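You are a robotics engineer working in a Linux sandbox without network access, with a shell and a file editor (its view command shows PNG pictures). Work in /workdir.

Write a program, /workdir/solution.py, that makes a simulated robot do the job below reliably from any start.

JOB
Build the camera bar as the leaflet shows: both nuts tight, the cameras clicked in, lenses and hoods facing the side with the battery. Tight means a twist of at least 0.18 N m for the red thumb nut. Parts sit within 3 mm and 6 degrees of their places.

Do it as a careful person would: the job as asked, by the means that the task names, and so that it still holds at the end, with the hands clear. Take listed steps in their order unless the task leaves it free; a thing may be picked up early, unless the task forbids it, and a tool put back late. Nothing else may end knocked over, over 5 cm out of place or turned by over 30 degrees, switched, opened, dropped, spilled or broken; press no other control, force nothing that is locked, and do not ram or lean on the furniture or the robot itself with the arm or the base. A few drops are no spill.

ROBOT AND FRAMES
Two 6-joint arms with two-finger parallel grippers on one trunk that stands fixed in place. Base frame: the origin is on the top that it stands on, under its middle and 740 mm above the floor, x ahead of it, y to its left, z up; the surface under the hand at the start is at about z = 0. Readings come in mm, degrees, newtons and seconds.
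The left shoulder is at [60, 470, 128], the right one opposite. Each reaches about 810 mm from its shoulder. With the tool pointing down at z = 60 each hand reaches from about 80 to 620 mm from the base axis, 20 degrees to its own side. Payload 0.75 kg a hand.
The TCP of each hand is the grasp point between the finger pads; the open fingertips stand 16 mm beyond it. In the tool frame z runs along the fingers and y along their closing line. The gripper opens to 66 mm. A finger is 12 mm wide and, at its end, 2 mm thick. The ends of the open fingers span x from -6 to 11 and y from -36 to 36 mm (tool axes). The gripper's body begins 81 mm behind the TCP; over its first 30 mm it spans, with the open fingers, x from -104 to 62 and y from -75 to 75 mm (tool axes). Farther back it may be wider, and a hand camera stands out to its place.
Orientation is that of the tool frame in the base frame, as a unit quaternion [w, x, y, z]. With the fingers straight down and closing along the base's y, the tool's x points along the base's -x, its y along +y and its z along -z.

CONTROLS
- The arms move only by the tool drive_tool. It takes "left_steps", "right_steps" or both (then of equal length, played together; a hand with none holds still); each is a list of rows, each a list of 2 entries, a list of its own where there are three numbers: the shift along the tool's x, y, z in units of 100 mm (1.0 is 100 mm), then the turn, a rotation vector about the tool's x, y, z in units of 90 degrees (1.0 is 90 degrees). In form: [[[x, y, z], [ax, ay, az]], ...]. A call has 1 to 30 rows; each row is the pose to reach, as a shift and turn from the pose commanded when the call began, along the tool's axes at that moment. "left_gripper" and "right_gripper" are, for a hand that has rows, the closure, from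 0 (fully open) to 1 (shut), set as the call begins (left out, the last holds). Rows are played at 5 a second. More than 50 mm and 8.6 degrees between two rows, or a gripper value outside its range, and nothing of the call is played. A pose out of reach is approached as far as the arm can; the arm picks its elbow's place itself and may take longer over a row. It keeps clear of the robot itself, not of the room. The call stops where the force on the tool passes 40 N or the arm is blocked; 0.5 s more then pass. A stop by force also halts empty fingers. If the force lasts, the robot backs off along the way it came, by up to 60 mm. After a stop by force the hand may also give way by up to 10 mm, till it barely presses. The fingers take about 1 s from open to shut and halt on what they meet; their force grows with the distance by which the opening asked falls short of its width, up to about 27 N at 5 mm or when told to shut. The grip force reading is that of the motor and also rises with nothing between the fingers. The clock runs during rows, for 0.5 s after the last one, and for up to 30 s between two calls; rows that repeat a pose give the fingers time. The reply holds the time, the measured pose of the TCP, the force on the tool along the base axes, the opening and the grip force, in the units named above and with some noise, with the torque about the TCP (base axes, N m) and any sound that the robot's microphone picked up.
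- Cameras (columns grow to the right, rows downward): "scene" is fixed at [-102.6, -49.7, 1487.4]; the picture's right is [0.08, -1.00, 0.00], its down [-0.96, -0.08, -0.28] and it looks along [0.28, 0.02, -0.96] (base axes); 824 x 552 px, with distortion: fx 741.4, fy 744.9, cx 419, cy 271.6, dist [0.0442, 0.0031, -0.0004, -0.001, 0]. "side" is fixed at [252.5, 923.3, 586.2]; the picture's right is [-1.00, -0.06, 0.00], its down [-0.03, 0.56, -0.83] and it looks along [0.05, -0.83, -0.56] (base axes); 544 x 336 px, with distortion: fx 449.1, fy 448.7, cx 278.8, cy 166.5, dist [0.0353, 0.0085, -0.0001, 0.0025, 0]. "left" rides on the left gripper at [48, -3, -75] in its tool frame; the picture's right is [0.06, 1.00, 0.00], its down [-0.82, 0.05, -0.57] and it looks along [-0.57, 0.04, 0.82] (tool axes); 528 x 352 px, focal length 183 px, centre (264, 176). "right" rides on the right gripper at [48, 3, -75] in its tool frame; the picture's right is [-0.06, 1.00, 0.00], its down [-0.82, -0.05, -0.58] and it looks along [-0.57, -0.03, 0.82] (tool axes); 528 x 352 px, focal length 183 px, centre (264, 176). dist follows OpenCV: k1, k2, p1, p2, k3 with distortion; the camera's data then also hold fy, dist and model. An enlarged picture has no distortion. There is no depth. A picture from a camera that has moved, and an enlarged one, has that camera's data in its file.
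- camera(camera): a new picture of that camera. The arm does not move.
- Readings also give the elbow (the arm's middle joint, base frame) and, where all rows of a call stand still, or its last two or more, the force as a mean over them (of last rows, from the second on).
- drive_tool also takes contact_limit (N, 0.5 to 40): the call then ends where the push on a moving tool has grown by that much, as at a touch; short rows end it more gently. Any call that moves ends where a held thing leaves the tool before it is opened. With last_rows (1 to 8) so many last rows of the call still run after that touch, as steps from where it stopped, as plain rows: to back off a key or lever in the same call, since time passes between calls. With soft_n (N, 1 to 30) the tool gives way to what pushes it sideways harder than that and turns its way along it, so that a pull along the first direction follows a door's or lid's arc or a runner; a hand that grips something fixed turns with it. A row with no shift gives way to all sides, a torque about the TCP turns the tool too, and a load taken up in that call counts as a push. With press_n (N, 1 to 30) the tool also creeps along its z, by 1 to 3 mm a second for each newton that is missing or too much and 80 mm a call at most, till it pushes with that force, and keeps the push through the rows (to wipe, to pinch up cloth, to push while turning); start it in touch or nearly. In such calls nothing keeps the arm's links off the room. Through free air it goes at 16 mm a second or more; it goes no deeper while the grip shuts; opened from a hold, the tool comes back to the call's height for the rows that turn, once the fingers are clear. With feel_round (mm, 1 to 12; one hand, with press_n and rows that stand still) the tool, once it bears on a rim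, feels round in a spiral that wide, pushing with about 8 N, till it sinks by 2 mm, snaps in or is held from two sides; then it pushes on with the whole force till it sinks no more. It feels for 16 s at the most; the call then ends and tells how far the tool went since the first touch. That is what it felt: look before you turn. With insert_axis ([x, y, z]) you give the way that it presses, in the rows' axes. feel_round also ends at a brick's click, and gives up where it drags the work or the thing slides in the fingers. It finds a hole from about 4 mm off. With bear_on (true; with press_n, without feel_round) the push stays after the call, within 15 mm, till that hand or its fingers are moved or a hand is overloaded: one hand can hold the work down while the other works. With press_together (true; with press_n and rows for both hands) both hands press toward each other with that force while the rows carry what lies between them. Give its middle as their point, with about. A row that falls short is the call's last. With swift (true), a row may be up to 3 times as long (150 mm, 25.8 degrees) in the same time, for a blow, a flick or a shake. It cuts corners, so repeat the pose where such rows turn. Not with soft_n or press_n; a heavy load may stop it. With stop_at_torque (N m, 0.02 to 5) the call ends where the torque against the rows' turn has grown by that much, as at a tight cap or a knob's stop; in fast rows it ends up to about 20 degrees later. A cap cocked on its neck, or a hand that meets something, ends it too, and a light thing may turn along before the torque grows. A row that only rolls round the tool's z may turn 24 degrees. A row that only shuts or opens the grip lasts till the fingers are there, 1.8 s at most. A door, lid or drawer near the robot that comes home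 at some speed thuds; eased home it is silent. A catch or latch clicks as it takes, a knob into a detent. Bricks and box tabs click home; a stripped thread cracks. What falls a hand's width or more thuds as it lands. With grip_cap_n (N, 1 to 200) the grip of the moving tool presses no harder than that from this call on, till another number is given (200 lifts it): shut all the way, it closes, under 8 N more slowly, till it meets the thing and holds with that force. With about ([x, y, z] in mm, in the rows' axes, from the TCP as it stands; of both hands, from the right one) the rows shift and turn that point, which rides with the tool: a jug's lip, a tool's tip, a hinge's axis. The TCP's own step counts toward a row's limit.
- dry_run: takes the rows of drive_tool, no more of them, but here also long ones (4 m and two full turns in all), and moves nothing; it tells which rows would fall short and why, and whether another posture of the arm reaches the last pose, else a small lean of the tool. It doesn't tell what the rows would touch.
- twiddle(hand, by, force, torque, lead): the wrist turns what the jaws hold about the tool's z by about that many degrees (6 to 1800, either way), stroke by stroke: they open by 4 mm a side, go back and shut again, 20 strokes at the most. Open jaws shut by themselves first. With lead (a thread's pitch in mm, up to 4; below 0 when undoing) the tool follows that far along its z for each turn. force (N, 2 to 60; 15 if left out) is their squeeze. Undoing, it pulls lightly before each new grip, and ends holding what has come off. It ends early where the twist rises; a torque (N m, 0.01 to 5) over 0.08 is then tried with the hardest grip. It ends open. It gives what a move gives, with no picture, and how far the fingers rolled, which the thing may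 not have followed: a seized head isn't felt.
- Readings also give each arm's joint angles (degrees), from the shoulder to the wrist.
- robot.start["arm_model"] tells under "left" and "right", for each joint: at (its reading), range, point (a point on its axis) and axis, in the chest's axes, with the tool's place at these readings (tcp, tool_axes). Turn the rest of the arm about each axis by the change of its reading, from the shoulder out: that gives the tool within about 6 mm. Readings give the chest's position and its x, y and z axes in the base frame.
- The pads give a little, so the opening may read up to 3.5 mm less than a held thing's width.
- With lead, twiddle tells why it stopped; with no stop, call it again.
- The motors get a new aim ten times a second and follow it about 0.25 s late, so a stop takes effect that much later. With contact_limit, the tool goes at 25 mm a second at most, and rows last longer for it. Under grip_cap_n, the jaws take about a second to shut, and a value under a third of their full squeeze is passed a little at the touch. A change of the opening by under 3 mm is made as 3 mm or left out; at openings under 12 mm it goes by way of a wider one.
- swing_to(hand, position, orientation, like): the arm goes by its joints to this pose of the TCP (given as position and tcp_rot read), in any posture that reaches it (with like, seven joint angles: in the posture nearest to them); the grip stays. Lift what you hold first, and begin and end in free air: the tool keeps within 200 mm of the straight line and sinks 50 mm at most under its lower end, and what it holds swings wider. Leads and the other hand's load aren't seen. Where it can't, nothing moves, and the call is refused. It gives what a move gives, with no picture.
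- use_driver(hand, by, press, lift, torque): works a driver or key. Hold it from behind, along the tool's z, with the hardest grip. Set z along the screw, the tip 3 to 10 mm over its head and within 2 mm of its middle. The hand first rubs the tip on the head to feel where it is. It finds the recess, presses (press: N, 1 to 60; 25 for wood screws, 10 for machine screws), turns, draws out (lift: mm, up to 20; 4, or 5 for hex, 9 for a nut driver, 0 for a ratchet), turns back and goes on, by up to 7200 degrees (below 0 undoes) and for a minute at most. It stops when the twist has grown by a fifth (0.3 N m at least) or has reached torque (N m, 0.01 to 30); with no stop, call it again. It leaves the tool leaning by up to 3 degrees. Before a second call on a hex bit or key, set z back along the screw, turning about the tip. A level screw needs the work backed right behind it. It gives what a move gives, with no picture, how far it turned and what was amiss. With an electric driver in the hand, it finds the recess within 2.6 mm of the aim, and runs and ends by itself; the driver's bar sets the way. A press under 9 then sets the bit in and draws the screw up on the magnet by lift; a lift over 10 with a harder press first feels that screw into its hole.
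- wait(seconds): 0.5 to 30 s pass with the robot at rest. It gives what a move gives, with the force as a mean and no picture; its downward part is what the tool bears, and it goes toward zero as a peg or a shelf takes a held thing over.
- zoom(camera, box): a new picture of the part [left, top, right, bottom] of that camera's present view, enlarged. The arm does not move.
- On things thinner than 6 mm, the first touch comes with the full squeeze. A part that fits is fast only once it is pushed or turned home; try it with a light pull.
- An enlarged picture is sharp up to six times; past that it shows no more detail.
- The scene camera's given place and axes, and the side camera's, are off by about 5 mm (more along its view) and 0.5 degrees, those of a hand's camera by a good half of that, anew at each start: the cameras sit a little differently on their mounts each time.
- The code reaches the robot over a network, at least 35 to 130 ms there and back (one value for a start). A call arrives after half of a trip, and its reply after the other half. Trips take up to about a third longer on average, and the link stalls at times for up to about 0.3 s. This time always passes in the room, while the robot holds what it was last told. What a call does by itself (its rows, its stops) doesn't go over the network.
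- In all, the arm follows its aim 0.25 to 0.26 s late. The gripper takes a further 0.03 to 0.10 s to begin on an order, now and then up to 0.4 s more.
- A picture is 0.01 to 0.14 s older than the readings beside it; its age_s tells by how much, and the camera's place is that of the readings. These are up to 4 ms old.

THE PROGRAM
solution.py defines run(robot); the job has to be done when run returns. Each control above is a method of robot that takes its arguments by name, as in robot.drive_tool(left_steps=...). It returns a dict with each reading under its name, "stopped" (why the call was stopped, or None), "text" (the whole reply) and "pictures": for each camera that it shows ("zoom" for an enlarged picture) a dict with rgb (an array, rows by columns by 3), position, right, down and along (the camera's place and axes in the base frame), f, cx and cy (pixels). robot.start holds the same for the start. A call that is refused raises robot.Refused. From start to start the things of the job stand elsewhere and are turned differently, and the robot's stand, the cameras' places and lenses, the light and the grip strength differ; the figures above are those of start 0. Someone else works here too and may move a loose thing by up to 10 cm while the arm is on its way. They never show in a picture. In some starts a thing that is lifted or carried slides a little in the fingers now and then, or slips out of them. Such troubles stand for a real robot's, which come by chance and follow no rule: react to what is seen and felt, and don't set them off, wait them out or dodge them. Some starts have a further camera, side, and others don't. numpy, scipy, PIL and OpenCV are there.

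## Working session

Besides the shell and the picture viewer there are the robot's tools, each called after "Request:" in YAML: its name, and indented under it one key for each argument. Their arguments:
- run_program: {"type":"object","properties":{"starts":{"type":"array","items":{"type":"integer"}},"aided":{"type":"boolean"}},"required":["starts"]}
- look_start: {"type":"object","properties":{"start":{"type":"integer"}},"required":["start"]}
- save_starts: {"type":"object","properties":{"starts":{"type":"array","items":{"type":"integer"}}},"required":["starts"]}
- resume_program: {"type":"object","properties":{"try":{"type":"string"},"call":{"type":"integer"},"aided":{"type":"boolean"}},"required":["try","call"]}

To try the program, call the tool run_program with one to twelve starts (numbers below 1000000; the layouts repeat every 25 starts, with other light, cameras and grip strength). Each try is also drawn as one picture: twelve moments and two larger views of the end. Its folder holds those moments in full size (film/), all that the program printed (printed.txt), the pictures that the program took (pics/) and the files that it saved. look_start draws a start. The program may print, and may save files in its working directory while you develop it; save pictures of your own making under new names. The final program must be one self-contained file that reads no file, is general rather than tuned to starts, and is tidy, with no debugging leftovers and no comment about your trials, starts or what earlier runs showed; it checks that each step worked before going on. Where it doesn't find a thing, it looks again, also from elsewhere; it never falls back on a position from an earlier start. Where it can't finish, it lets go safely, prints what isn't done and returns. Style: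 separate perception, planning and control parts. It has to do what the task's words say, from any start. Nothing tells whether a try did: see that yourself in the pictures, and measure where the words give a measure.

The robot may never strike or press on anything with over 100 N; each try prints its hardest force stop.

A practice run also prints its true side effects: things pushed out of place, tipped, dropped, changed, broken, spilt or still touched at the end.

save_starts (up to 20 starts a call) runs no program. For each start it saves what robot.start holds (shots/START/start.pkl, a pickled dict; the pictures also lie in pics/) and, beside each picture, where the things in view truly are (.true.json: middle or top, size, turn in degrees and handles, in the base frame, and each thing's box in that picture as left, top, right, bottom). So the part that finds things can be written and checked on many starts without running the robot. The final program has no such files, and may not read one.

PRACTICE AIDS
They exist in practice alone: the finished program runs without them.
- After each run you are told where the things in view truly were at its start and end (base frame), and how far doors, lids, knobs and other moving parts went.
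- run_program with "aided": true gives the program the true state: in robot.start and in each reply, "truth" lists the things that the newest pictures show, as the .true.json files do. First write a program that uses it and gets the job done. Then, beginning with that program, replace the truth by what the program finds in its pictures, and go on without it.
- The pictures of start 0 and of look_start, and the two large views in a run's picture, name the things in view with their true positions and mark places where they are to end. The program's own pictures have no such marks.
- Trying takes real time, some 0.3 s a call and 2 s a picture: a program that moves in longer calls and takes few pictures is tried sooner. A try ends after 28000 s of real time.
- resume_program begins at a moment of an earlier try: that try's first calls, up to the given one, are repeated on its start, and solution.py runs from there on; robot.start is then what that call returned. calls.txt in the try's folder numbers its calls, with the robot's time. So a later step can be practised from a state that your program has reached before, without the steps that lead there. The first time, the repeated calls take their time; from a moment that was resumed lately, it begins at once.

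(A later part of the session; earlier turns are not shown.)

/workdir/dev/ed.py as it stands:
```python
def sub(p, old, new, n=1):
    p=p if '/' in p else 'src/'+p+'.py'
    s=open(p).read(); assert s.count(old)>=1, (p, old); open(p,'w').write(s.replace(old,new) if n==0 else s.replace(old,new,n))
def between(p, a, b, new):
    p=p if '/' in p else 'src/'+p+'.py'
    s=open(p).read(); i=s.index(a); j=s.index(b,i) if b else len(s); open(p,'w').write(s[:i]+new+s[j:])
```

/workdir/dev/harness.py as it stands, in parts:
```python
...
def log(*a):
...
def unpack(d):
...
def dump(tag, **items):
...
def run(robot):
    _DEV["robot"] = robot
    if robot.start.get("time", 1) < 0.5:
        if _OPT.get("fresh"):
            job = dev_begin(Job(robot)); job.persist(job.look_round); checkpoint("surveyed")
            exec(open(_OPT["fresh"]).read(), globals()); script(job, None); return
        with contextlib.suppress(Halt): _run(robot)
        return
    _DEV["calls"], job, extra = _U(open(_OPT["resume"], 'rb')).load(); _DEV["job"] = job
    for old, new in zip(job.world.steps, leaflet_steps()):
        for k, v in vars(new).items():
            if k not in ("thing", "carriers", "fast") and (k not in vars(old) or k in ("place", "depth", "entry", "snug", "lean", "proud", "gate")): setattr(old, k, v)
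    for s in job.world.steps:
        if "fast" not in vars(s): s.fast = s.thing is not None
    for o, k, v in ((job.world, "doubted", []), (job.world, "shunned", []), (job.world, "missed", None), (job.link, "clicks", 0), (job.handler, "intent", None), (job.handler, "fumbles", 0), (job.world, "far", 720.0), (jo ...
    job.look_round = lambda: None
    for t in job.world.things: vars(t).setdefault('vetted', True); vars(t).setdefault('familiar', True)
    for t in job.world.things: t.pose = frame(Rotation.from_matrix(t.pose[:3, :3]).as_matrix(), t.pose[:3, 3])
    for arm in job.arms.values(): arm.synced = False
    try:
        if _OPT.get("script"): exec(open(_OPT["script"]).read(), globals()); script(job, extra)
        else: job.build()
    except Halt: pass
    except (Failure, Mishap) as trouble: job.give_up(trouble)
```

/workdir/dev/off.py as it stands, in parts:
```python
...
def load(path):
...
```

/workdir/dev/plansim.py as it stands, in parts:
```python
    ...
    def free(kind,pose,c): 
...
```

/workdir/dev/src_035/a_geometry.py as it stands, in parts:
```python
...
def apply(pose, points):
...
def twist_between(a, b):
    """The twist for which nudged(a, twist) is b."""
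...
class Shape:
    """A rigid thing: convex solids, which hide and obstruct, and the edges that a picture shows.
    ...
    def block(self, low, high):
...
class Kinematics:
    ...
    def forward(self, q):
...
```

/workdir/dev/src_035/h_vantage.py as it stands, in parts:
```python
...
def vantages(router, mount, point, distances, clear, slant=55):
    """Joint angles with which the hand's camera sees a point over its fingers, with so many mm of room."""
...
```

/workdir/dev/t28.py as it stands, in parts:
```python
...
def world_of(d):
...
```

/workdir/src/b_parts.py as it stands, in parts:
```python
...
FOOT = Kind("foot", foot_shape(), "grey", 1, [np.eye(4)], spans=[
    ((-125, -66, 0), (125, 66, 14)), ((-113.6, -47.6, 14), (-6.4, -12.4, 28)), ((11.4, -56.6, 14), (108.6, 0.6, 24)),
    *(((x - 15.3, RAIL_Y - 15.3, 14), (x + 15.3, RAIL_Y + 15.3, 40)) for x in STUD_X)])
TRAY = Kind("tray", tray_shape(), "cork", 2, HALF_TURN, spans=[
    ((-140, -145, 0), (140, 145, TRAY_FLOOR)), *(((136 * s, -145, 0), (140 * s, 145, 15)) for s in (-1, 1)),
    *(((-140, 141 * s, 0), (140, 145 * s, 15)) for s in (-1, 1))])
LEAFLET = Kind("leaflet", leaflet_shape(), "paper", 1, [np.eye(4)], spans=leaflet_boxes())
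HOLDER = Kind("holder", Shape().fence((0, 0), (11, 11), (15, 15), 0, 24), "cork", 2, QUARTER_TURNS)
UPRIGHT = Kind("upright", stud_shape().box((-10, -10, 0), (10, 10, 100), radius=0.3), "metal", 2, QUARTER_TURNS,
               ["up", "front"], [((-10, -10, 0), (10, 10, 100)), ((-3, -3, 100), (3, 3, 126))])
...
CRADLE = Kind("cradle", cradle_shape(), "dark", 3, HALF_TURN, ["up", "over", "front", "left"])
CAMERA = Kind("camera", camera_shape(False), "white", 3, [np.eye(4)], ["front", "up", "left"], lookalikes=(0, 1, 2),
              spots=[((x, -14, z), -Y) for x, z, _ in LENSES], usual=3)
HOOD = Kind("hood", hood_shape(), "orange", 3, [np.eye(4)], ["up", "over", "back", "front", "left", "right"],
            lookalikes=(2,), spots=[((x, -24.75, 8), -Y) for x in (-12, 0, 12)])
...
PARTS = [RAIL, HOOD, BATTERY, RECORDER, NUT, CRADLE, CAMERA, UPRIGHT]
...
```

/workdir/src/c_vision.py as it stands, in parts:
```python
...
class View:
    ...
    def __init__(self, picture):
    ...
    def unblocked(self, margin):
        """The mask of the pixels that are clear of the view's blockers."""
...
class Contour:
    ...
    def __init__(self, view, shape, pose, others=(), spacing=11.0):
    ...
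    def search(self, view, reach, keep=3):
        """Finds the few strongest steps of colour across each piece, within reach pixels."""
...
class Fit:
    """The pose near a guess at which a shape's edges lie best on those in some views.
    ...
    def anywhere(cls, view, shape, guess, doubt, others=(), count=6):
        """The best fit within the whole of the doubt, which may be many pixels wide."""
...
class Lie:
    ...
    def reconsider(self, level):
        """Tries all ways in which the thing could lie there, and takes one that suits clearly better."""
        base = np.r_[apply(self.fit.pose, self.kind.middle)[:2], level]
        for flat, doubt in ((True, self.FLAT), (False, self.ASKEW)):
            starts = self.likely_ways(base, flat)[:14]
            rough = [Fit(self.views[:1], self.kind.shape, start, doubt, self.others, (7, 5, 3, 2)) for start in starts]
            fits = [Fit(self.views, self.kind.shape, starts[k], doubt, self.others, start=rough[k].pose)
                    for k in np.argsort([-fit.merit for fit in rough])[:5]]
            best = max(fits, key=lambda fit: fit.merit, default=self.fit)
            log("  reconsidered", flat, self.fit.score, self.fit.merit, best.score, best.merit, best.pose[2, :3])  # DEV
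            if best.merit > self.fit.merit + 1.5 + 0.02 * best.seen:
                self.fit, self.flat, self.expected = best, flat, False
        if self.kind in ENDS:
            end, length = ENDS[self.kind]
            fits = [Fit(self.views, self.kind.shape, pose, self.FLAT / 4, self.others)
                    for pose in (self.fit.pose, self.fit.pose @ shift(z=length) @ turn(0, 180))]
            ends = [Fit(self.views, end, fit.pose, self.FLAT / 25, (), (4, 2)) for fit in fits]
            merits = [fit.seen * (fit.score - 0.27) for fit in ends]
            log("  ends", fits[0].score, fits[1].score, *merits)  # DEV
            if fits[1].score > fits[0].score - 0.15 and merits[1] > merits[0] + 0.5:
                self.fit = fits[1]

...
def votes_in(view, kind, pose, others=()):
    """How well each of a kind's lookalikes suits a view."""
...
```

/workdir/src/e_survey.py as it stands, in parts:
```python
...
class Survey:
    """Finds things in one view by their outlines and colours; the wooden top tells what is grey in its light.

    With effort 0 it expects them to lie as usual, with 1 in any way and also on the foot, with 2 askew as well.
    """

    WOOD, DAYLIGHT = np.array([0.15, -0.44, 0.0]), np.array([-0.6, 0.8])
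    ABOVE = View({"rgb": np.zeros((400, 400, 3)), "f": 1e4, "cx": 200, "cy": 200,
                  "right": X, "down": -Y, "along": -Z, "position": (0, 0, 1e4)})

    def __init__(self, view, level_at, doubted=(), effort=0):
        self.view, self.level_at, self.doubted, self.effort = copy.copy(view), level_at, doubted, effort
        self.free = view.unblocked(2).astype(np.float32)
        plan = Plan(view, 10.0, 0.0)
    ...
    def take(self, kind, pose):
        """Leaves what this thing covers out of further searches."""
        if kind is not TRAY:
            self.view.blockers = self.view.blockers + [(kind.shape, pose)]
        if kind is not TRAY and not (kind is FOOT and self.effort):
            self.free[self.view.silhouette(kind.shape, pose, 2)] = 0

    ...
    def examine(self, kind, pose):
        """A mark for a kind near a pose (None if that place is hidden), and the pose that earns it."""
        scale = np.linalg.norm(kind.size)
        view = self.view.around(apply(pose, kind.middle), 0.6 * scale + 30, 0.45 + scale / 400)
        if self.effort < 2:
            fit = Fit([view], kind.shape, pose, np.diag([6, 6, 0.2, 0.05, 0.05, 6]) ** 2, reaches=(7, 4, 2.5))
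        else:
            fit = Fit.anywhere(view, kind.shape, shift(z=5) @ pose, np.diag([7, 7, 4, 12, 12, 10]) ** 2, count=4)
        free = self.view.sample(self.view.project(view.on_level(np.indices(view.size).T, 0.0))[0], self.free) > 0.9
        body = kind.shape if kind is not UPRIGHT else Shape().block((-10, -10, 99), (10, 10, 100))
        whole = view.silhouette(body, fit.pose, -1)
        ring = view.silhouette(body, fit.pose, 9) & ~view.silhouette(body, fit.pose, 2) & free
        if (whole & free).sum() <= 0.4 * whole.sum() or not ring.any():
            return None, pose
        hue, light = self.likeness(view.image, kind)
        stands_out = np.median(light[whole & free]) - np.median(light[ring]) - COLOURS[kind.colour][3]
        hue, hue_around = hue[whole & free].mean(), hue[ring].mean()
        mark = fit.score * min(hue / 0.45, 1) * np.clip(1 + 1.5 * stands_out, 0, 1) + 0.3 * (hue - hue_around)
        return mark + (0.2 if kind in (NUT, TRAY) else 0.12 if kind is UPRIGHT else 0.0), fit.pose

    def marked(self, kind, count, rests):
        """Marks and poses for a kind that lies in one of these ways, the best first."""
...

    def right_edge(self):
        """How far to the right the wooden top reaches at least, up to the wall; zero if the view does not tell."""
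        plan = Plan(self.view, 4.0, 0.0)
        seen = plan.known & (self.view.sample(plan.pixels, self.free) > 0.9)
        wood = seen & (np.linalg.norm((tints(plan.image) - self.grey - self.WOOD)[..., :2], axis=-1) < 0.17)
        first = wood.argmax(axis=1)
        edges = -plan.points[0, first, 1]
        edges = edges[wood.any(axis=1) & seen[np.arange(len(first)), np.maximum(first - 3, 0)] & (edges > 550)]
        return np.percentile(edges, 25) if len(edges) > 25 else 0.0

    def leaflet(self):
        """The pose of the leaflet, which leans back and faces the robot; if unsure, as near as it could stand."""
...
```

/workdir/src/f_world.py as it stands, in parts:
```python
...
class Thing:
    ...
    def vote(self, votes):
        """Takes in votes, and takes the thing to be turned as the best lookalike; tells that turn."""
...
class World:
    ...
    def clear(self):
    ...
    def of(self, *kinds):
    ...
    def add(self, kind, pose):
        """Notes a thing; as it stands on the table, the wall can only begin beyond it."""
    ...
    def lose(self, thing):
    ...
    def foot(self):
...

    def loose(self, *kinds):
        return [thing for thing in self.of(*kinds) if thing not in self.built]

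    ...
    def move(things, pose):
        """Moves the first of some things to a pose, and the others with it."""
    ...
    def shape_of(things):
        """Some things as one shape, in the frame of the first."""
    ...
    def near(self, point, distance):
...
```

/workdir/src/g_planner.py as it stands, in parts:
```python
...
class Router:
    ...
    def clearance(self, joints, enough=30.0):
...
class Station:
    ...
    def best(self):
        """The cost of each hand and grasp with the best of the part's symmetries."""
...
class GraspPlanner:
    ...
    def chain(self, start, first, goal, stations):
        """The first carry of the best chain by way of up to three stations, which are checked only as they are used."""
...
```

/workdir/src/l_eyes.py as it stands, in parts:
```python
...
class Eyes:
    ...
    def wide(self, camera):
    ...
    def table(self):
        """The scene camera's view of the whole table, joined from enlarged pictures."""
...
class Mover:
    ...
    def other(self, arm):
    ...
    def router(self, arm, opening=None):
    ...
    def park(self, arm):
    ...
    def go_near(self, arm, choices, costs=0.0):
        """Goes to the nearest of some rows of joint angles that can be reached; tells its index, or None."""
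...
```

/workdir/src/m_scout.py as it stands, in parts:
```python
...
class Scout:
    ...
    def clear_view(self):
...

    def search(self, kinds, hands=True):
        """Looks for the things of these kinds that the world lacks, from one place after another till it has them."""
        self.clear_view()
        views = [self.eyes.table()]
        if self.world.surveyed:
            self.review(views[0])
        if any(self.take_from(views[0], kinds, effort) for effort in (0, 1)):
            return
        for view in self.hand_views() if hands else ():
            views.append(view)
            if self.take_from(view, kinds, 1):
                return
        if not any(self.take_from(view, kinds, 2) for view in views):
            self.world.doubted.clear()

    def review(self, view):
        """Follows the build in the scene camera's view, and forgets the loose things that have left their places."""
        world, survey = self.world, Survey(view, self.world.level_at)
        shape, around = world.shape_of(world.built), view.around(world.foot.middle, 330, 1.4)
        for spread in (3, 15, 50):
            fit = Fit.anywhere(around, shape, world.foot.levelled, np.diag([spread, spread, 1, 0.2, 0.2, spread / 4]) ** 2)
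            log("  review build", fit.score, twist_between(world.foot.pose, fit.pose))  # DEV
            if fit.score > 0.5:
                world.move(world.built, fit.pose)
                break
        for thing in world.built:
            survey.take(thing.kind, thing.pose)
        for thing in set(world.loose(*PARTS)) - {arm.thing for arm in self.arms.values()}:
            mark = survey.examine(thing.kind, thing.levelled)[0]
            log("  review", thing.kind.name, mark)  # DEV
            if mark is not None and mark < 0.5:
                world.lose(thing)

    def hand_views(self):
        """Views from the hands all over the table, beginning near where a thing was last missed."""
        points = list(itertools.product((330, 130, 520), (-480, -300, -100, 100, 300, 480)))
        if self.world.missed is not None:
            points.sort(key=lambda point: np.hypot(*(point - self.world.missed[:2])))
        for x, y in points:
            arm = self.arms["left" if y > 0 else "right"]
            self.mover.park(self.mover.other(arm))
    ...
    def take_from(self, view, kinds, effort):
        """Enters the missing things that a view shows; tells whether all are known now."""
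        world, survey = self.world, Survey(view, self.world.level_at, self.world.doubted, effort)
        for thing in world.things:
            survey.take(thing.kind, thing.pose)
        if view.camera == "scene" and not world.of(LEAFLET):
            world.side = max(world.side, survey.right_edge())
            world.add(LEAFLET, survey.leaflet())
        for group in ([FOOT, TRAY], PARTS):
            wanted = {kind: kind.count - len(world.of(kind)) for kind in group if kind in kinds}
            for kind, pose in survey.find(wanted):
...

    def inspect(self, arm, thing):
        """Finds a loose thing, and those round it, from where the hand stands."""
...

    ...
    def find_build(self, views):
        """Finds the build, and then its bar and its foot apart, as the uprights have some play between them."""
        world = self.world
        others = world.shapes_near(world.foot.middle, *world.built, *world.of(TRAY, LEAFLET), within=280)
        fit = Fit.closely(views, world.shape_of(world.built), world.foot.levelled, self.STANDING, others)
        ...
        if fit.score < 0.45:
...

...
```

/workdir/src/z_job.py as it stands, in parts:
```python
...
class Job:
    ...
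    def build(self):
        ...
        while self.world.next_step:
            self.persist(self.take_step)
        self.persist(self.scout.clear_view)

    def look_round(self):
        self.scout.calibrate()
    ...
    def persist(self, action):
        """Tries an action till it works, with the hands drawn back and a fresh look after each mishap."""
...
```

```bash
cd /workdir; export OMP_NUM_THREADS=1; cat > dev/t33.py <<'EOF'
_n=__name__; __name__='x'
exec(open('/workdir/dev/t28.py').read())
VERBOSE=False
ts=sorted(glob.glob('/workdir/runs/038_start*/dumps/*table*'))
def cases():
    for f in ts:
        d=pickle.load(open(f,'rb'))
        for index,true,at in d['dropped']:
            if true is not None: yield f,d,index,true,at
if _n=='__main__':
  for n,(f,d,index,true,at) in enumerate(cases()):
    if n%2!=int(sys.argv[1]): continue
    w=world_of(d); thing=w.things.pop(index); view=unpack(d['views'][0]); kind=thing.kind
    s='%2d %-8s tilt %3d z %3d '%(n,kind.name,true['tilt'],true['centre'][2]); t=time.time()
    for effort in (0,1,2):
        sv=Survey(view,w.level_at,(),effort)
        for o in w.things: sv.take(o.kind,o.pose)
        m=sv.marked(kind,1,list(kind.rests)[:None if effort else kind.usual])
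        ds=[np.linalg.norm((apply(p,kind.middle)-true['centre'])[:2]) for _,p in m]
        good=[a for (a,_),x in zip(m,ds) if x<20]; bad=[a for (a,_),x in zip(m,ds) if x>=20]
        s+='| %.2f vs %.2f '%(max(good+[0]),max(bad+[0]))
    print(s,'%.0fs'%(time.time()-t),'rolled %.0f'%np.linalg.norm((at-true['centre'])[:2]),flush=True)
EOF
(python3 dev/t33.py 0 > /tmp/o0.txt &  python3 dev/t33.py 1 > /tmp/o1.txt; wait); cat /tmp/o0.txt /tmp/o1.txt | sort -k2,2 -k1,1n
```

```text
 3 battery  tilt  90 z  14 | 0.61 vs 0.43 | 1.01 vs 0.46 | 1.02 vs 0.79  11s rolled 115
 9 battery  tilt 101 z  33 | 0.54 vs 0.26 | 0.65 vs 0.48 | 0.79 vs 0.35  11s rolled 98
 4 camera   tilt  90 z  18 | 1.05 vs 0.46 | 1.05 vs 0.37 | 1.05 vs 0.80  7s rolled 64
13 camera   tilt  90 z  14 | 0.93 vs 0.65 | 0.93 vs 0.65 | 1.07 vs 0.69  8s rolled 106
18 camera   tilt 101 z  24 | 0.99 vs 0.37 | 0.99 vs 0.42 | 1.03 vs 0.46  8s rolled 78
21 camera   tilt  90 z  14 | 0.74 vs 0.32 | 0.74 vs 0.42 | 0.87 vs 0.46  8s rolled 189
28 camera   tilt   0 z  35 | 1.00 vs 0.43 | 1.00 vs 0.42 | 1.01 vs 0.47  8s rolled 13
37 camera   tilt  73 z  44 | 0.00 vs 0.31 | 0.53 vs 0.44 | 0.83 vs 0.76  8s rolled 21
38 camera   tilt  82 z  21 | 0.82 vs 0.31 | 0.82 vs 0.45 | 1.10 vs 0.58  7s rolled 16
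 1 cradle   tilt 180 z  14 | 0.62 vs 1.04 | 0.97 vs 1.04 | 0.98 vs 1.06  10s rolled 65
 8 cradle   tilt   0 z  10 | 0.90 vs 1.04 | 0.90 vs 1.04 | 0.90 vs 1.05  11s rolled 4
14 cradle   tilt   0 z  24 | 0.00 vs 0.91 | 0.92 vs 0.91 | 0.93 vs 0.92  10s rolled 13
24 cradle   tilt   0 z  14 | 0.66 vs 0.89 | 0.66 vs 0.89 | 0.94 vs 0.88  10s rolled 2
27 cradle   tilt 180 z  10 | 0.30 vs 0.37 | 0.89 vs 0.56 | 0.90 vs 0.95  11s rolled 86
30 cradle   tilt   0 z  10 | 1.06 vs 0.35 | 1.06 vs 0.56 | 1.00 vs 0.95  10s rolled 8
33 cradle   tilt  14 z  21 | 0.73 vs 0.35 | 0.73 vs 0.53 | 0.99 vs 0.95  10s rolled 23
34 cradle   tilt   0 z  10 | 0.96 vs 0.40 | 0.96 vs 0.64 | 0.94 vs 0.83  10s rolled 46
41 cradle   tilt   0 z  10 | 1.06 vs 0.45 | 1.06 vs 0.64 | 1.06 vs 0.81  10s rolled 279
 0 hood     tilt 180 z  38 | 0.00 vs 0.16 | 0.81 vs 0.49 | 0.99 vs 0.51  19s rolled 72
 6 hood     tilt  90 z  25 | 0.54 vs 0.16 | 0.91 vs 0.78 | 0.97 vs 0.95  22s rolled 113
10 hood     tilt 180 z  28 | 0.00 vs 0.66 | 1.00 vs 0.89 | 1.00 vs 0.98  23s rolled 31
12 hood     tilt 180 z  18 | 0.93 vs 0.17 | 0.96 vs 0.67 | 1.04 vs 0.86  23s rolled 115
22 hood     tilt   0 z  18 | 1.08 vs 0.07 | 1.08 vs 0.50 | 1.11 vs 0.74  24s rolled 97
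25 hood     tilt 159 z  21 | 0.56 vs 0.10 | 0.62 vs 0.45 | 0.79 vs 0.75  23s rolled 64
31 hood     tilt  18 z  34 | 0.00 vs 0.96 | 0.81 vs 0.96 | 1.07 vs 1.02  23s rolled 12
36 hood     tilt 180 z  14 | 0.89 vs 0.22 | 0.98 vs 0.65 | 0.99 vs 0.76  22s rolled 57
40 hood     tilt  14 z  33 | 0.06 vs 0.26 | 0.87 vs 0.76 | 1.10 vs 0.83  22s rolled 17
42 hood     tilt  68 z  30 | 0.52 vs 0.26 | 0.54 vs 0.64 | 0.71 vs 0.82  22s rolled 43
 5 nut      tilt 180 z  12 | 0.77 vs 0.42 | 1.03 vs 0.59 | 1.04 vs 0.77  5s rolled 47
15 nut      tilt  90 z  26 | 0.00 vs 0.40 | 0.88 vs 0.69 | 0.90 vs 0.51  6s rolled 44
19 nut      tilt  42 z  10 | 0.67 vs 0.39 | 0.70 vs 0.46 | 0.89 vs 0.51  6s rolled 68
23 nut      tilt   0 z  12 | 1.08 vs 0.42 | 1.08 vs 0.48 | 1.18 vs 0.53  6s rolled 1
39 nut      tilt   0 z   8 | 1.13 vs 0.63 | 1.13 vs 0.79 | 1.14 vs 0.89  5s rolled 89
43 nut      tilt  42 z  10 | 0.70 vs 0.59 | 0.70 vs 0.79 | 0.97 vs 0.89  5s rolled 41
 7 recorder tilt   0 z  18 | 0.99 vs 0.33 | 0.99 vs 0.48 | 1.00 vs 0.60  6s rolled 11
32 recorder tilt  90 z  29 | 0.67 vs 0.36 | 0.99 vs 0.59 | 1.05 vs 0.62  6s rolled 53
35 recorder tilt   7 z  24 | 0.99 vs 0.36 | 0.99 vs 0.43 | 1.04 vs 0.69  6s rolled 23
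 2 upright  tilt  94 z  22 | 0.00 vs 0.69 | 1.03 vs 0.69 | 1.06 vs 0.72  4s rolled 90
11 upright  tilt  95 z  17 | 0.67 vs 0.72 | 0.67 vs 0.72 | 1.06 vs 0.49  5s rolled 47
16 upright  tilt  90 z  14 | 0.61 vs 0.78 | 0.87 vs 0.78 | 1.08 vs 1.02  6s rolled 56
17 upright  tilt  83 z  19 | 0.60 vs 0.72 | 0.87 vs 0.77 | 1.05 vs 1.01  5s rolled 74
20 upright  tilt  88 z  17 | 0.56 vs 0.71 | 0.80 vs 0.71 | 1.02 vs 0.46  5s rolled 38
26 upright  tilt  90 z  26 | 0.72 vs 0.56 | 0.72 vs 0.56 | 1.08 vs 0.60  5s rolled 74
29 upright  tilt  94 z  30 | 0.00 vs 0.72 | 0.00 vs 0.87 | 0.00 vs 1.04  5s rolled 95
44 upright  tilt   0 z  67 | 0.95 vs 0.52 | 0.95 vs 0.52 | 0.95 vs 0.50  5s rolled 13
```

```bash
cd /workdir; export OMP_NUM_THREADS=1; cat > dev/t34.py <<'EOF'
_m=__name__; __name__='x'
exec(open('/workdir/dev/t33.py').read())
out={}
for n,(f,d,index,true,at) in enumerate(cases()):
    if n%2!=int(sys.argv[1]): continue
    w=world_of(d); thing=w.things.pop(index); view=unpack(d['views'][0]); kind=thing.kind; res=[]
    for effort in (1,2):
        sv=Survey(view,w.level_at,(),effort)
        for o in w.things: sv.take(o.kind,o.pose)
        for a,p in sv.marked(kind,1,list(kind.rests)):
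            c=apply(p,kind.middle); near=min(d['truth'],key=lambda e:np.linalg.norm((c-e['centre'])[:2]))
            same=min(np.linalg.norm((c-e['centre'])[:2]) for e in d['truth'] if e['name']==NAMES[kind.name])
            res.append((effort,a,p,np.linalg.norm((c-true['centre'])[:2]),same,near['name'],np.linalg.norm((c-near['centre'])[:2]),np.linalg.norm((c-at)[:2])))
    out[n]=(kind.name,res)
pickle.dump(out,open('/tmp/sc%s.pkl'%sys.argv[1],'wb'))
EOF
(python3 dev/t34.py 0 &  python3 dev/t34.py 1; wait)
cat > /tmp/a.py <<'EOF'
import pickle
R={}
for k in '01': R.update(pickle.load(open('/tmp/sc%s.pkl'%k,'rb')))
for n,(name,res) in sorted(R.items(),key=lambda e:(e[1][0],e[0])):
    s='%2d %-8s'%(n,name)
    for eff in (1,2):
        g=max([r[1] for r in res if r[0]==eff and r[3]<20]+[0]); b=max([r for r in res if r[0]==eff and r[3]>=20 and r[4]>=20],key=lambda r:r[1],default=None)
        s+=' | %.2f vs '%g+('%.2f'%b[1] if b else '-')
        if eff==2 and b and b[1]>g-0.1: s+=' %s %d mm, from drop %d'%(b[5],b[6],b[7])
    print(s)
EOF
python3 /tmp/a.py
```

```text
 3 battery  | 1.01 vs 0.46 | 1.02 vs 0.79
 9 battery  | 0.65 vs 0.48 | 0.79 vs 0.35
 4 camera   | 1.05 vs 0.37 | 1.05 vs 0.80
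13 camera   | 0.93 vs 0.65 | 1.07 vs 0.69
18 camera   | 0.99 vs 0.42 | 1.03 vs 0.46
21 camera   | 0.74 vs 0.42 | 0.87 vs 0.46
28 camera   | 1.00 vs 0.42 | 1.01 vs 0.47
37 camera   | 0.53 vs 0.44 | 0.83 vs 0.76 camera cradle 95 mm, from drop 152
38 camera   | 0.82 vs 0.45 | 1.10 vs 0.58
 1 cradle   | 0.97 vs 0.72 | 0.98 vs 0.91 camera cradle 21 mm, from drop 61
 8 cradle   | 0.90 vs 0.66 | 0.90 vs 0.81 camera bar foot 100 mm, from drop 278
14 cradle   | 0.92 vs 0.86 | 0.93 vs 0.90 upright 45 mm, from drop 277
24 cradle   | 0.66 vs 0.58 | 0.94 vs 0.85 upright 39 mm, from drop 555
27 cradle   | 0.89 vs 0.56 | 0.90 vs 0.95 upright 9 mm, from drop 709
30 cradle   | 1.06 vs 0.56 | 1.00 vs 0.95 upright 9 mm, from drop 514
33 cradle   | 0.73 vs 0.53 | 0.99 vs 0.95 upright 9 mm, from drop 385
34 cradle   | 0.96 vs 0.64 | 0.94 vs 0.83
41 cradle   | 1.06 vs 0.64 | 1.06 vs 0.81
 0 hood     | 0.81 vs 0.49 | 0.99 vs 0.51
 6 hood     | 0.91 vs 0.52 | 0.97 vs 0.66
10 hood     | 1.00 vs 0.65 | 1.00 vs 0.57
12 hood     | 0.96 vs 0.38 | 1.04 vs 0.65
22 hood     | 1.08 vs 0.50 | 1.11 vs 0.74
25 hood     | 0.62 vs 0.45 | 0.79 vs 0.75 sun hood 21 mm, from drop 44
31 hood     | 0.81 vs 0.71 | 1.07 vs 0.85
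36 hood     | 0.98 vs 0.65 | 0.99 vs 0.76
40 hood     | 0.87 vs 0.76 | 1.10 vs 0.83
42 hood     | 0.54 vs 0.34 | 0.71 vs 0.82 sun hood 22 mm, from drop 319
 5 nut      | 1.03 vs 0.59 | 1.04 vs 0.77
15 nut      | 0.88 vs 0.69 | 0.90 vs 0.51
19 nut      | 0.70 vs 0.46 | 0.89 vs 0.51
23 nut      | 1.08 vs 0.46 | 1.18 vs 0.53
39 nut      | 1.13 vs 0.79 | 1.14 vs 0.89
43 nut      | 0.70 vs 0.79 | 0.97 vs 0.89 sun hood 27 mm, from drop 173
 7 recorder | 0.99 vs 0.48 | 1.00 vs 0.60
32 recorder | 0.99 vs 0.59 | 1.05 vs 0.62
35 recorder | 0.99 vs 0.43 | 1.04 vs 0.69
 2 upright  | 1.03 vs 0.69 | 1.06 vs 0.72
11 upright  | 0.67 vs 0.72 | 1.06 vs 0.49
16 upright  | 0.87 vs 0.74 | 1.08 vs 0.89
17 upright  | 0.87 vs 0.72 | 1.05 vs 0.43
20 upright  | 0.80 vs 0.71 | 1.02 vs 0.46
26 upright  | 0.72 vs 0.56 | 1.08 vs 0.60
29 upright  | 0.00 vs 0.87 | 0.00 vs 0.94 upright 25 mm, from drop 69
44 upright  | 0.95 vs 0.52 | 0.95 vs 0.50
```

```bash
cd /workdir; sed -n 62,124p src/l_eyes.py; grep -n "missed\|doubted\|letdowns" src/*.py dev/harness.py dev/plansim.py | cut -c1-140
```

```text
                 if (np.abs(pixels - corner - size / 2) < 0.45 * size).all(axis=1).any()]
        return self._noted(View(joined(tiles)), "scene")


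class Mover:
    """Takes an arm through free air, with the other one drawn up out of its way."""

    PARKED = {"left": np.array([-8.0, -5, 35, 0, 30, 0]), "right": np.array([8.0, -5, 35, 0, 30, 0])}

    def __init__(self, world, arms):
        self.world, self.arms = world, arms
        self.margins, self.trails = dict.fromkeys(HANDS, 25.0), dict.fromkeys(HANDS, ())

    def other(self, arm):
        return self.arms[HANDS[1 - HANDS.index(arm.hand)]]

    def nearest_first(self, point):
        return sorted(self.arms.values(), key=lambda arm: np.linalg.norm(arm.pose[:3, 3] - point))

    def parked_bodies(self):
        """For each hand, the room that the other arm takes while it is parked."""
        others = {hand: self.other(arm) for hand, arm in self.arms.items()}
        return {hand: Boxes.join(arm.kinematics.body(self.PARKED[arm.hand], gripper_boxes(arm.OPEN)), arm.kinematics.base())
                for hand, arm in others.items()}

    def router(self, arm, opening=None):
        in_hand = arm.in_hand if opening is None else gripper_boxes(opening)
        obstacles = Boxes.join(self.world.obstacles(arm.thing), self.other(arm).body)
        return Router(arm.kinematics, in_hand.grown(self.margins[arm.hand]), obstacles)

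    def travel(self, arm, joints, opening=None):
        """Goes to the joint angles; False if no way is found."""
        arm.unstretch()
        way = self.router(arm, opening).route(arm.joints, joints, self.trails[arm.hand])
        log("  travel", arm.hand, joints.round(), None if way is None else len(way))  # DEV
        if way is None:
            return False
        self.trails[arm.hand] = (*self.trails[arm.hand], *way[:-1])[-12:]
        arm.sync()
        stopped = arm.follow(way[1:], opening=opening)
        if arm.thing:
            arm.thing.pose = arm.pose @ inverse(arm.grasp.pose)
        if stopped:
            raise Mishap(f"the {arm.hand} arm was stopped on its way ({stopped})")
        if np.abs(arm.joints - joints).max() > 8:
            arm.synced = False
            raise Mishap(f"the {arm.hand} arm has not arrived")
        return True

    def park(self, arm):
        if np.abs(arm.joints - self.PARKED[arm.hand]).max() > 9 and not self.travel(arm, self.PARKED[arm.hand]):
            raise Mishap(f"the {arm.hand} arm finds no way out")

    def go(self, arm, joints, opening=None):
        self.park(self.other(arm))
        return self.travel(arm, joints, opening)

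    def go_near(self, arm, choices, costs=0.0):
        """Goes to the nearest of some rows of joint angles that can be reached; tells its index, or None."""
        for index in np.argsort(Router.stride(choices, arm.joints) + costs)[:5]:
            if self.go(arm, choices[index]):
                return index
        return None
src/e_survey.py:49:    def __init__(self, view, level_at, doubted=(), effort=0):
src/e_survey.py:50:        self.view, self.level_at, self.doubted, self.effort = copy.copy(view), level_at, doubted, effort
src/e_survey.py:144:        marked = [(mark - 0.1 * self.letdowns(kind, pose), pose) for mark, pose in marked if mark is not None]
src/e_survey.py:147:    def letdowns(self, kind, pose):
src/e_survey.py:150:                   and thing.pose[2, :3] @ pose[2, :3] > 0.9 for thing in self.doubted)
src/f_world.py:50:    doubted holds things that were not there when a hand came, missed the place where one was last lost, and shunned
src/f_world.py:63:        self.things, self.doubted, self.shunned, self.missed = [], [], [], None
src/f_world.py:79:        self.missed = thing.middle
src/f_world.py:83:        self.doubted.append(thing)
src/m_scout.py:85:            self.world.doubted.clear()
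src/m_scout.py:106:        """Views from the hands all over the table, beginning near where a thing was last missed."""
src/m_scout.py:108:        if self.world.missed is not None:
src/m_scout.py:109:            points.sort(key=lambda point: np.hypot(*(point - self.world.missed[:2])))
src/m_scout.py:119:        world, survey = self.world, Survey(view, self.world.level_at, self.world.doubted, effort)
dev/harness.py:88:    for o, k, v in ((job.world, "doubted", []), (job.world, "shunned", []), (job.world, "missed", None), (job.link, "click
```

```bash
cd /workdir; cat src/k_arm.py
```

```text
# ======================================================================================
# CONTROL: the robot and its arms
# ======================================================================================

class Link:
    """Calls the robot, keeps its latest readings and counts the clicks that it hears."""

    def __init__(self, robot):
        self.robot, self.reading, self.clicks = robot, robot.start, 0

    def call(self, control, **arguments):
        try:
            reply = getattr(self.robot, control)(**arguments)
        except self.robot.Refused as refusal:
            raise Mishap(f"{control} was refused ({refusal})") from refusal
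        if "left_position" in reply:
            self.reading = reply
        self.clicks += any(sound in reply["text"].partition("heard:")[2] for sound in ("snap", "click"))
        note_call(control, arguments, reply)  # DEV
        return reply


class Arm:
    """Moves one arm to true poses, allowing for its joints' offsets, their sag and their friction."""

    OPEN = 66.0
    # By how much each joint's aim leads it while it moves down (first row) and up (second row) its scale.
    LAG = np.array([[-0.16, -2.55, -0.75, -0.12, -0.27, -0.2], [0.12, -0.17, 0.05, 0.15, 0.2, 0.14]])
    STILL = np.array([0.015, 0.05, 0.03, 0.05, 0.05, 0.1])

    def __init__(self, hand, link, calibration):
        self.hand, self.link, self.calibration = hand, link, calibration
        self.nominal, self.kinematics = calibration.nominal[hand], calibration.kinematics[hand]
        self.mount = inverse(self.read_pose) @ View(link.reading["pictures"][hand]).read
        self.aim, self.lag, self.synced = self.read_pose, self.LAG.copy(), False
        self.thing, self.grasp = None, None

    def value(self, name):
        return self.link.reading[f"{self.hand}_{name}"]

    @property
    def read_joints(self):
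        return self.nominal.joints(self.link.reading)

    @property
    def read_pose(self):
        return self.nominal.forward(self.read_joints)

    @property
    def joints(self):
        return self.read_joints + self.calibration.offsets(self.hand)

    @property
    def pose(self):
        return self.kinematics.forward(self.joints)

    @property
    def force(self):
        return np.array(self.value("wrist_force"))

    @property
    def opening(self):
        return self.grasp.width if self.thing else self.value("width")

    @property
    def holds(self):
        return self.value("width") > self.grasp.width - 5

    @property
    def in_hand(self):
        """The boxes that ride on the tool."""
        boxes = gripper_boxes(self.opening)
        return Boxes.join(boxes, self.thing.kind.boxes.at(inverse(self.grasp.pose))) if self.thing else boxes

    @property
    def body(self):
        return Boxes.join(self.kinematics.body(self.joints, self.in_hand), self.kinematics.base())

    def play(self, poses, opening=None, **options):
        """Commands these poses, as they would be read, one to a row; tells why it stopped, if it did."""
        if opening is not None:
            options[self.hand + "_gripper"] = float(np.clip(1 - opening / self.OPEN, 0, 1))
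        for first in range(0, len(poses), 30):
            batch = poses[first:first + 30]
            steps = [inverse(self.aim) @ pose for pose in batch]
            rows = [[(step[:3, 3] / 100).tolist(), (rotation_vector(step) / 90).tolist()] for step in steps]
            reply = self.link.call("drive_tool", **{self.hand + "_steps": rows}, **options)
            self.aim = batch[-1]
            if reply["stopped"] or "out of reach" in reply["text"]:
                self.aim, self.synced = self.read_pose if reply["stopped"] else self.resting_aim, False
                return reply["stopped"] or "a pose is out of reach"
        return None

    def rows(self, aims, pace):
        """Poses through the aims for the joints, at most pace mm apart, with a gentle start and end."""
        fine = np.vstack([np.linspace(a, b, 20, endpoint=False) for a, b in zip(aims, aims[1:])] + [aims[-1]])
        poses = self.nominal.forward(fine)
        shifts = np.linalg.norm(np.diff(poses[:, :3, 3], axis=0), axis=1)
        turns = np.degrees(Rotation.from_matrix(poses[1:, :3, :3] @ poses[:-1, :3, :3].transpose(0, 2, 1)).magnitude())
        swings = np.abs(np.diff(fine, axis=0)).max(axis=1)
        efforts = np.max([shifts / pace, turns / min(7.5, pace / 4), swings / 10.0], axis=0)
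        length = np.r_[0, np.cumsum(efforts + 1e-9)]
        count = int(np.ceil(length[-1]))
        strides = np.minimum(1, 0.4 * np.minimum(np.arange(count + 2) + 1, np.arange(count + 2)[::-1] + 1))
        marks = np.cumsum(strides) / strides.sum() * length[-1] if count > 1 else length[-1:]
        return list(self.nominal.forward(np.column_stack([np.interp(marks, length, column) for column in fine.T])))

    def follow(self, stretches, pace=40.0, opening=None, free=True, **options):
        """Goes through runs of true joint angles, slowing between the runs; each joint's aim leads by its lag."""
        offsets, rows = self.calibration.offsets(self.hand), []
        here, aim = self.read_joints, self.nominal.solve(self.aim)
        for stretch in stretches:
            aims, before = [aim], here
            for there in np.atleast_2d(stretch) - offsets:
                lag, moving = np.where(there > here, self.lag[1], self.lag[0]), np.abs(there - here) > self.STILL
                aims += [np.where(moving, here + lag, aim), np.where(moving, there + lag, aim)]
                before, here, aim = here, np.where(moving, there, here), aims[-1]
            rows += self.rows(aims, pace)
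        stopped = self.play(rows + rows[-1:] * 2, opening, **options)
        if free and not stopped and self.synced:
            self.learn_lag(here - before)
        return stopped

    def learn_lag(self, move):
        """Notes how far behind its aim each joint has come to rest after its last move."""
        lag = self.nominal.solve(self.aim) - self.read_joints
        note_lag(self.read_joints, move, lag)  # DEV
        for k in np.flatnonzero(np.abs(move) > self.STILL):
            way = int(move[k] > 0)
            learnt = self.lag[way, k] + 0.25 * (lag[k] - self.lag[way, k])
            self.lag[way, k] = np.clip(learnt, self.LAG[way, k] - 0.6, self.LAG[way, k] + 0.6)

    def line(self, *targets, pace=14.0, **options):
        """Goes straight from one true pose to the next."""
        stretches = []
        for start, target in zip((self.pose,) + targets, targets):
            twist = twist_between(start, target)
            count = int(max(np.linalg.norm(twist[:3]) / 15, np.linalg.norm(twist[3:]) / 5)) + 1
            stretches.append(self.kinematics.solve(np.array([nudged(start, twist * (k + 1) / count) for k in range(count)])))
        return self.follow(stretches, pace, **options)

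    def settle(self, target, point, within=0.6, slack=2.5, tries=6):
        """Corrects the hand till a point of it is right over where the target has it, up to slack mm off in height.

        Small misses are left to the waist and the wrist, which have far less friction than shoulder and elbow.
        """
        light, weights = [0, 3, 4, 5], np.array([1.0, 1.0, 0.1, 0.3, 0.3, 1.5])
        for _ in range(tries):
            here, goal = self.pose @ shift(*point), self.joints
            miss = twist_between(here, target @ shift(*point))
            log("   settle", miss)  # DEV
            if abs(miss[2]) > slack or np.hypot(*miss[3:5]) > 1.3:
                goal = self.kinematics.solve(target)
            elif np.hypot(*miss[:2]) > within or abs(miss[5]) > within:
                jacobian = self.kinematics.jacobian(goal, point)[:, light] * weights[:, None]
                goal[light] += np.linalg.solve(jacobian.T @ jacobian + 0.02 * np.eye(4), jacobian.T @ (miss * weights))
            else:
                return
            if self.follow([goal], 14.0):
                raise Mishap("the hand met something")

    def grip(self, opening, force=200.0):
        """Opens or shuts the fingers where they are, with no more than that force, and tells their opening."""
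        self.play([self.aim] * 4, opening, grip_cap_n=force)
        return self.value("width")

    @property
    def resting_aim(self):
        """The aim that just bears the arm's weight where it is, so that its joints do not creep."""
        return self.nominal.forward(self.read_joints + self.lag.mean(axis=0))

    def rest(self):
        self.play([self.resting_aim])

    def sync(self):
        """Gives the arm an aim that is exactly known, at which it rests where it is."""
        if self.synced:
            return
        self.aim = aim = self.resting_aim
        quaternion = np.roll(Rotation.from_matrix(aim[:3, :3]).as_quat(), 1)
        posture = np.insert(self.nominal.solve(aim) * self.nominal.senses, 2, 0.0)
        with contextlib.suppress(Mishap):
            reply = self.link.call("swing_to", hand=self.hand, position=aim[:3, 3].tolist(),
                                   orientation=quaternion.tolist(), like=posture.tolist())
            self.aim, self.synced = self.read_pose if reply["stopped"] else aim, not reply["stopped"]

    def unstretch(self):
        """Bends an arm that is all but straight, dipping the hand a little; a rising one folds the elbow the wrong way."""
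        bend = 30 - self.read_joints[2]
        if bend > 11:
            self.sync()
            self.follow([self.joints + bend * np.array([0, -0.36, 1, 0, -0.8, 0])], 5.0, free=False)

    def press(self, *forces):
        """Pushes straight down with one force after the other, till something clicks, and eases off again."""
        clicks, down = self.link.clicks, (self.pose[:3, :3].T @ -Z).tolist()
        for force in forces:
            if self.play([self.aim] * 8, press_n=force, insert_axis=down):
                return
            log("  pressed", force, self.pose[:3, 3], self.force)  # DEV
            if self.link.clicks > clicks:
                break
        self.play([self.aim] * 8, press_n=1, insert_axis=down)
        log("  eased", self.pose[:3, 3], self.force)  # DEV
        self.synced = False
        self.sync()
        log("  synced", self.synced, self.pose[:3, 3], self.force)  # DEV
```

```bash
cd /workdir; export OMP_NUM_THREADS=1; cat > /tmp/e1.py <<'EOF'
exec(open('dev/ed.py').read())
sub('e_survey', '''    With effort 0 it expects them to lie as usual, with 1 in any way and also on the foot, with 2 askew as well.
''', '''    With effort 0 it expects them to lie as usual, with 1 in any way and also on the foot, with 2 askew as well.
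    level_at tells what a thing would lie on at a point, and doubt_at what to take off a kind's mark there.
''')
sub('e_survey', '''    def __init__(self, view, level_at, doubted=(), effort=0):
        self.view, self.level_at, self.doubted, self.effort = copy.copy(view), level_at, doubted, effort
        self.free = view.unblocked(2).astype(np.float32)
''', '''    def __init__(self, view, level_at, doubt_at, effort=0):
        self.view, self.level_at, self.doubt_at, self.effort = copy.copy(view), level_at, doubt_at, effort
        self.free, self.taken, self.marks = view.unblocked(2).astype(np.float32), [], {}
''')
sub('e_survey', '''        if kind is not TRAY:
            self.view.blockers''', '''        if any(other is kind and at is pose for other, at in self.taken):
            return
        self.taken.append((kind, pose))
        if kind is not TRAY:
            self.view.blockers''')
sub('e_survey', '''        body = kind.shape if kind is not UPRIGHT else Shape().block((-10, -10, 99), (10, 10, 100))
''', '''        body = Shape().block((-10, -10, 99), (10, 10, 100)) if kind is UPRIGHT and pose[2, 2] > 0.9 else kind.shape
''')
between('e_survey', '        marked = [(mark - 0.1 * self.letdowns', '    def right_edge(self):', '''        marked = [(mark - self.doubt_at(kind, apply(pose, kind.middle)), pose) for mark, pose in marked if mark is not None]
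        return sorted(marked, key=lambda entry: -entry[0])

    def has_room(self, kind, pose):
        rivals = [other.boxes.at(at) for other, at in self.taken if other in (PARTS if kind in PARTS else (FOOT, TRAY))]
        return all(kind.boxes.at(pose).clearance(boxes) > (-3 if self.effort < 2 else -6) for boxes in rivals)

    def find(self, wanted, least):
        """(kind, pose) pairs for up to so many things of each wanted kind that earn a least mark, the clearest first."""
        found = []
        for bar, kind in itertools.product((0.92, least), wanted):
            missing = wanted[kind] - sum(other is kind for other, _ in found)
            if missing > 0 and kind not in self.marks:
                self.marks[kind] = self.marked(kind, missing, list(kind.rests)[:None if self.effort else kind.usual])
            for mark, pose in self.marks.get(kind, ()):
                if mark > bar and missing > 0 and self.has_room(kind, pose):
                    found.append((kind, pose))
                    log("  found", kind.name, round(mark, 2), apply(pose, kind.middle), pose[2, :3].round(1))  # DEV
                    self.take(kind, pose)
                    missing -= 1
        return found

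''')
sub('f_world', '''    doubted holds things that were not there when a hand came, missed the place where one was last lost, and shunned
    the (hand, pose) pairs that led to mishaps. side and far tell how far to the right and ahead the room is free.
''', '''    doubted holds things that were not there when a hand came, missed the place where each kind was last lost, and
    shunned the (hand, pose) pairs that led to mishaps. side and far tell how far to the right and ahead the room is free.
''')
sub('f_world', '[], [], [], None', '[], [], [], {}')
sub('f_world', '''        self.missed = thing.middle

    def forget(self, thing):
        self.lose(thing)
        self.doubted.append(thing)
''', '''        if thing.familiar:
            self.missed[thing.kind] = thing.middle

    def forget(self, thing):
        self.lose(thing)
        self.doubted.append(thing)

    def doubt_at(self, kind, point):
        """What speaks against a thing at a point: that it was looked for there in vain, or was lost far from it."""
        letdowns = sum(thing.kind is kind and np.linalg.norm(thing.middle - point) < 15 for thing in self.doubted)
        away = np.hypot(*(self.missed.get(kind, point) - point)[:2])
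        return 0.15 * letdowns + 0.15 * np.clip(away / 150 - 0.8, 0, 1)

    def lacking(self, kinds):
        """How many things are yet to be found of each of these kinds that is not complete."""
        return {kind: kind.count - len(self.of(kind)) for kind in kinds if len(self.of(kind)) < kind.count}
''')
sub('f_world', '''    def loose(self, *kinds):
''', '''    @property
    def exposed(self):
        """The steps whose parts are only put on, with nothing on them yet, so that they could be knocked off."""
        covered = [carrier for step in self.steps if step.thing for carrier in step.carriers]
        return [step for step in self.steps if step.thing and step.kind in (CRADLE, HOOD) and step not in covered]

    def loose(self, *kinds):
''')
between('m_scout', '    def search(self, kinds, hands=True):', '    def inspect(self, arm, thing):', '''    def search(self, kinds, hands=True):
        """Looks for the things of these kinds that the world lacks, from one place after another till it has them.

        Things that have been lost may lie anyhow; the more views fail to show them, the less clear they need be.
        """
        self.clear_view()
        scene, lost, surveys = self.eyes.table(), self.world.surveyed, []
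        if lost:
            self.review(scene)
        elif self.take_from(self.survey(scene, 0), kinds, 0.76):
            return
        for count, view in enumerate(itertools.chain([scene], self.hand_views() if hands else ())):
            surveys.append(self.survey(view, 2 if lost else 1))
            least = max(0.84 - 0.03 * count, 0.62) if lost else 0.76
            if any(self.take_from(survey, kinds, least) for survey in surveys):
                return
        self.world.doubted.clear()

    def survey(self, view, effort):
        return Survey(view, self.world.level_at, self.world.doubt_at, effort)

    def review(self, view):
        """Follows the build in the scene camera's view, and forgets the things that have left their places."""
        world, survey = self.world, self.survey(view, 0)
        shape, around = world.shape_of(world.built), view.around(world.foot.middle, 330, 1.4)
        for spread in (3, 15, 50):
            fit = Fit.anywhere(around, shape, world.foot.levelled, np.diag([spread, spread, 1, 0.2, 0.2, spread / 4]) ** 2)
            log("  review build", fit.score, twist_between(world.foot.pose, fit.pose))  # DEV
            if fit.score > 0.5:
                world.move(world.built, fit.pose)
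                break
        for step in world.exposed:
            log("  review built", step.kind.name, survey.examine(step.kind, step.thing.pose)[0])  # DEV
        for thing in world.built:
            survey.take(thing.kind, thing.pose)
        for thing in set(world.loose(*PARTS)) - {arm.thing for arm in self.arms.values()}:
            mark = survey.examine(thing.kind, thing.levelled)[0]
            log("  review", thing.kind.name, mark)  # DEV
            if mark is not None and mark < 0.5:
                world.lose(thing)

    def hand_views(self):
        """Views from the hands all over the table, beginning near where things were missed."""
        points = list(itertools.product((330, 130, 520), (-480, -300, -100, 100, 300, 480)))
        misses = [place[:2] for kind, place in self.world.missed.items() if self.world.lacking([kind])]
        for x, y in sorted(points, key=lambda point: min((np.hypot(*(point - place)) for place in misses), default=0)):
            arm = self.arms["left" if y > 0 else "right"]
            self.mover.park(self.mover.other(arm))
            choices = vantages(self.mover.router(arm), arm.mount, np.array([x, y, 0.0]), (330, 420), 25)
            if self.mover.go_near(arm, choices, 2000 * arm.kinematics.forward(choices)[:, 2, 2]) is not None:
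                yield self.eyes.wide(arm.hand)

    def take_from(self, survey, kinds, least):
        """Enters the missing things that earn a least mark in a survey; tells whether all are known now."""
        world, view = self.world, survey.view
        for thing in world.things:
            survey.take(thing.kind, thing.pose)
        if view.camera == "scene" and not world.of(LEAFLET):
            world.side = max(world.side, survey.right_edge())
            world.add(LEAFLET, survey.leaflet())
        for group in ([FOOT, TRAY], PARTS):
            for kind, pose in survey.find(world.lacking(kind for kind in group if kind in kinds), least):
                thing = world.add(kind, pose)
                thing.familiar = not survey.effort
                if kind is UPRIGHT and pose[2, 2] > 0.99 and not any(t.kind is HOLDER for t in world.near(pose[:3, 3], 0)):
                    world.add(HOLDER, pose)
                if survey.effort < 2:
                    thing.vote(votes_in(survey.plain, kind, pose) * {CAMERA: 1.0, HOOD: 0.5}.get(kind, 0.0))
        world.surveyed = world.surveyed or kinds != [FOOT]
        return not world.lacking(kind for kind in kinds if kind is not TRAY)

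''')
sub('m_scout', '''        world, view = self.world, survey.view
''', '''        world = self.world
''')
sub('m_scout', 'if view.camera == "scene" and not', 'if survey.view.camera == "scene" and not')
sub('e_survey', '''        self.free, self.taken, self.marks = view.unblocked(2).astype(np.float32), [], {}
''', '''        self.plain, self.free, self.taken, self.marks = view, view.unblocked(2).astype(np.float32), [], {}
''')
sub('c_vision', '''            if best.merit > self.fit.merit + 1.5 + 0.02 * best.seen:
                self.fit, self.flat, self.expected = best, flat, False
''', '''            if best.merit > self.fit.merit + (1.5 + 0.02 * best.seen) * (-1 if flat and not self.flat else 1):
                self.fit, self.flat, self.expected = best, flat, False
''')
sub('z_job', '''            self.persist(self.take_step)
        self.persist(self.scout.clear_view)
''', '''            self.persist(self.take_step)
            if not self.world.next_step:
                self.persist(lambda: self.scout.search(PARTS))
''')
EOF
python3 /tmp/e1.py; sed -i 's/(job.world, "missed", None), //' dev/harness.py; sed -i 's/^    job.look_round = lambda: None/    job.look_round = lambda: None\n    if not isinstance(vars(job.world).get("missed"), dict): job.world.missed = {}/' dev/harness.py; sed -i 's/Survey(view,w.level_at,(),effort)/Survey(view,w.level_at,w.doubt_at,effort)/' dev/t33.py dev/t34.py; grep -n "Survey\|take_from" dev/plansim.py dev/harness.py
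```

```text
(no output)
```

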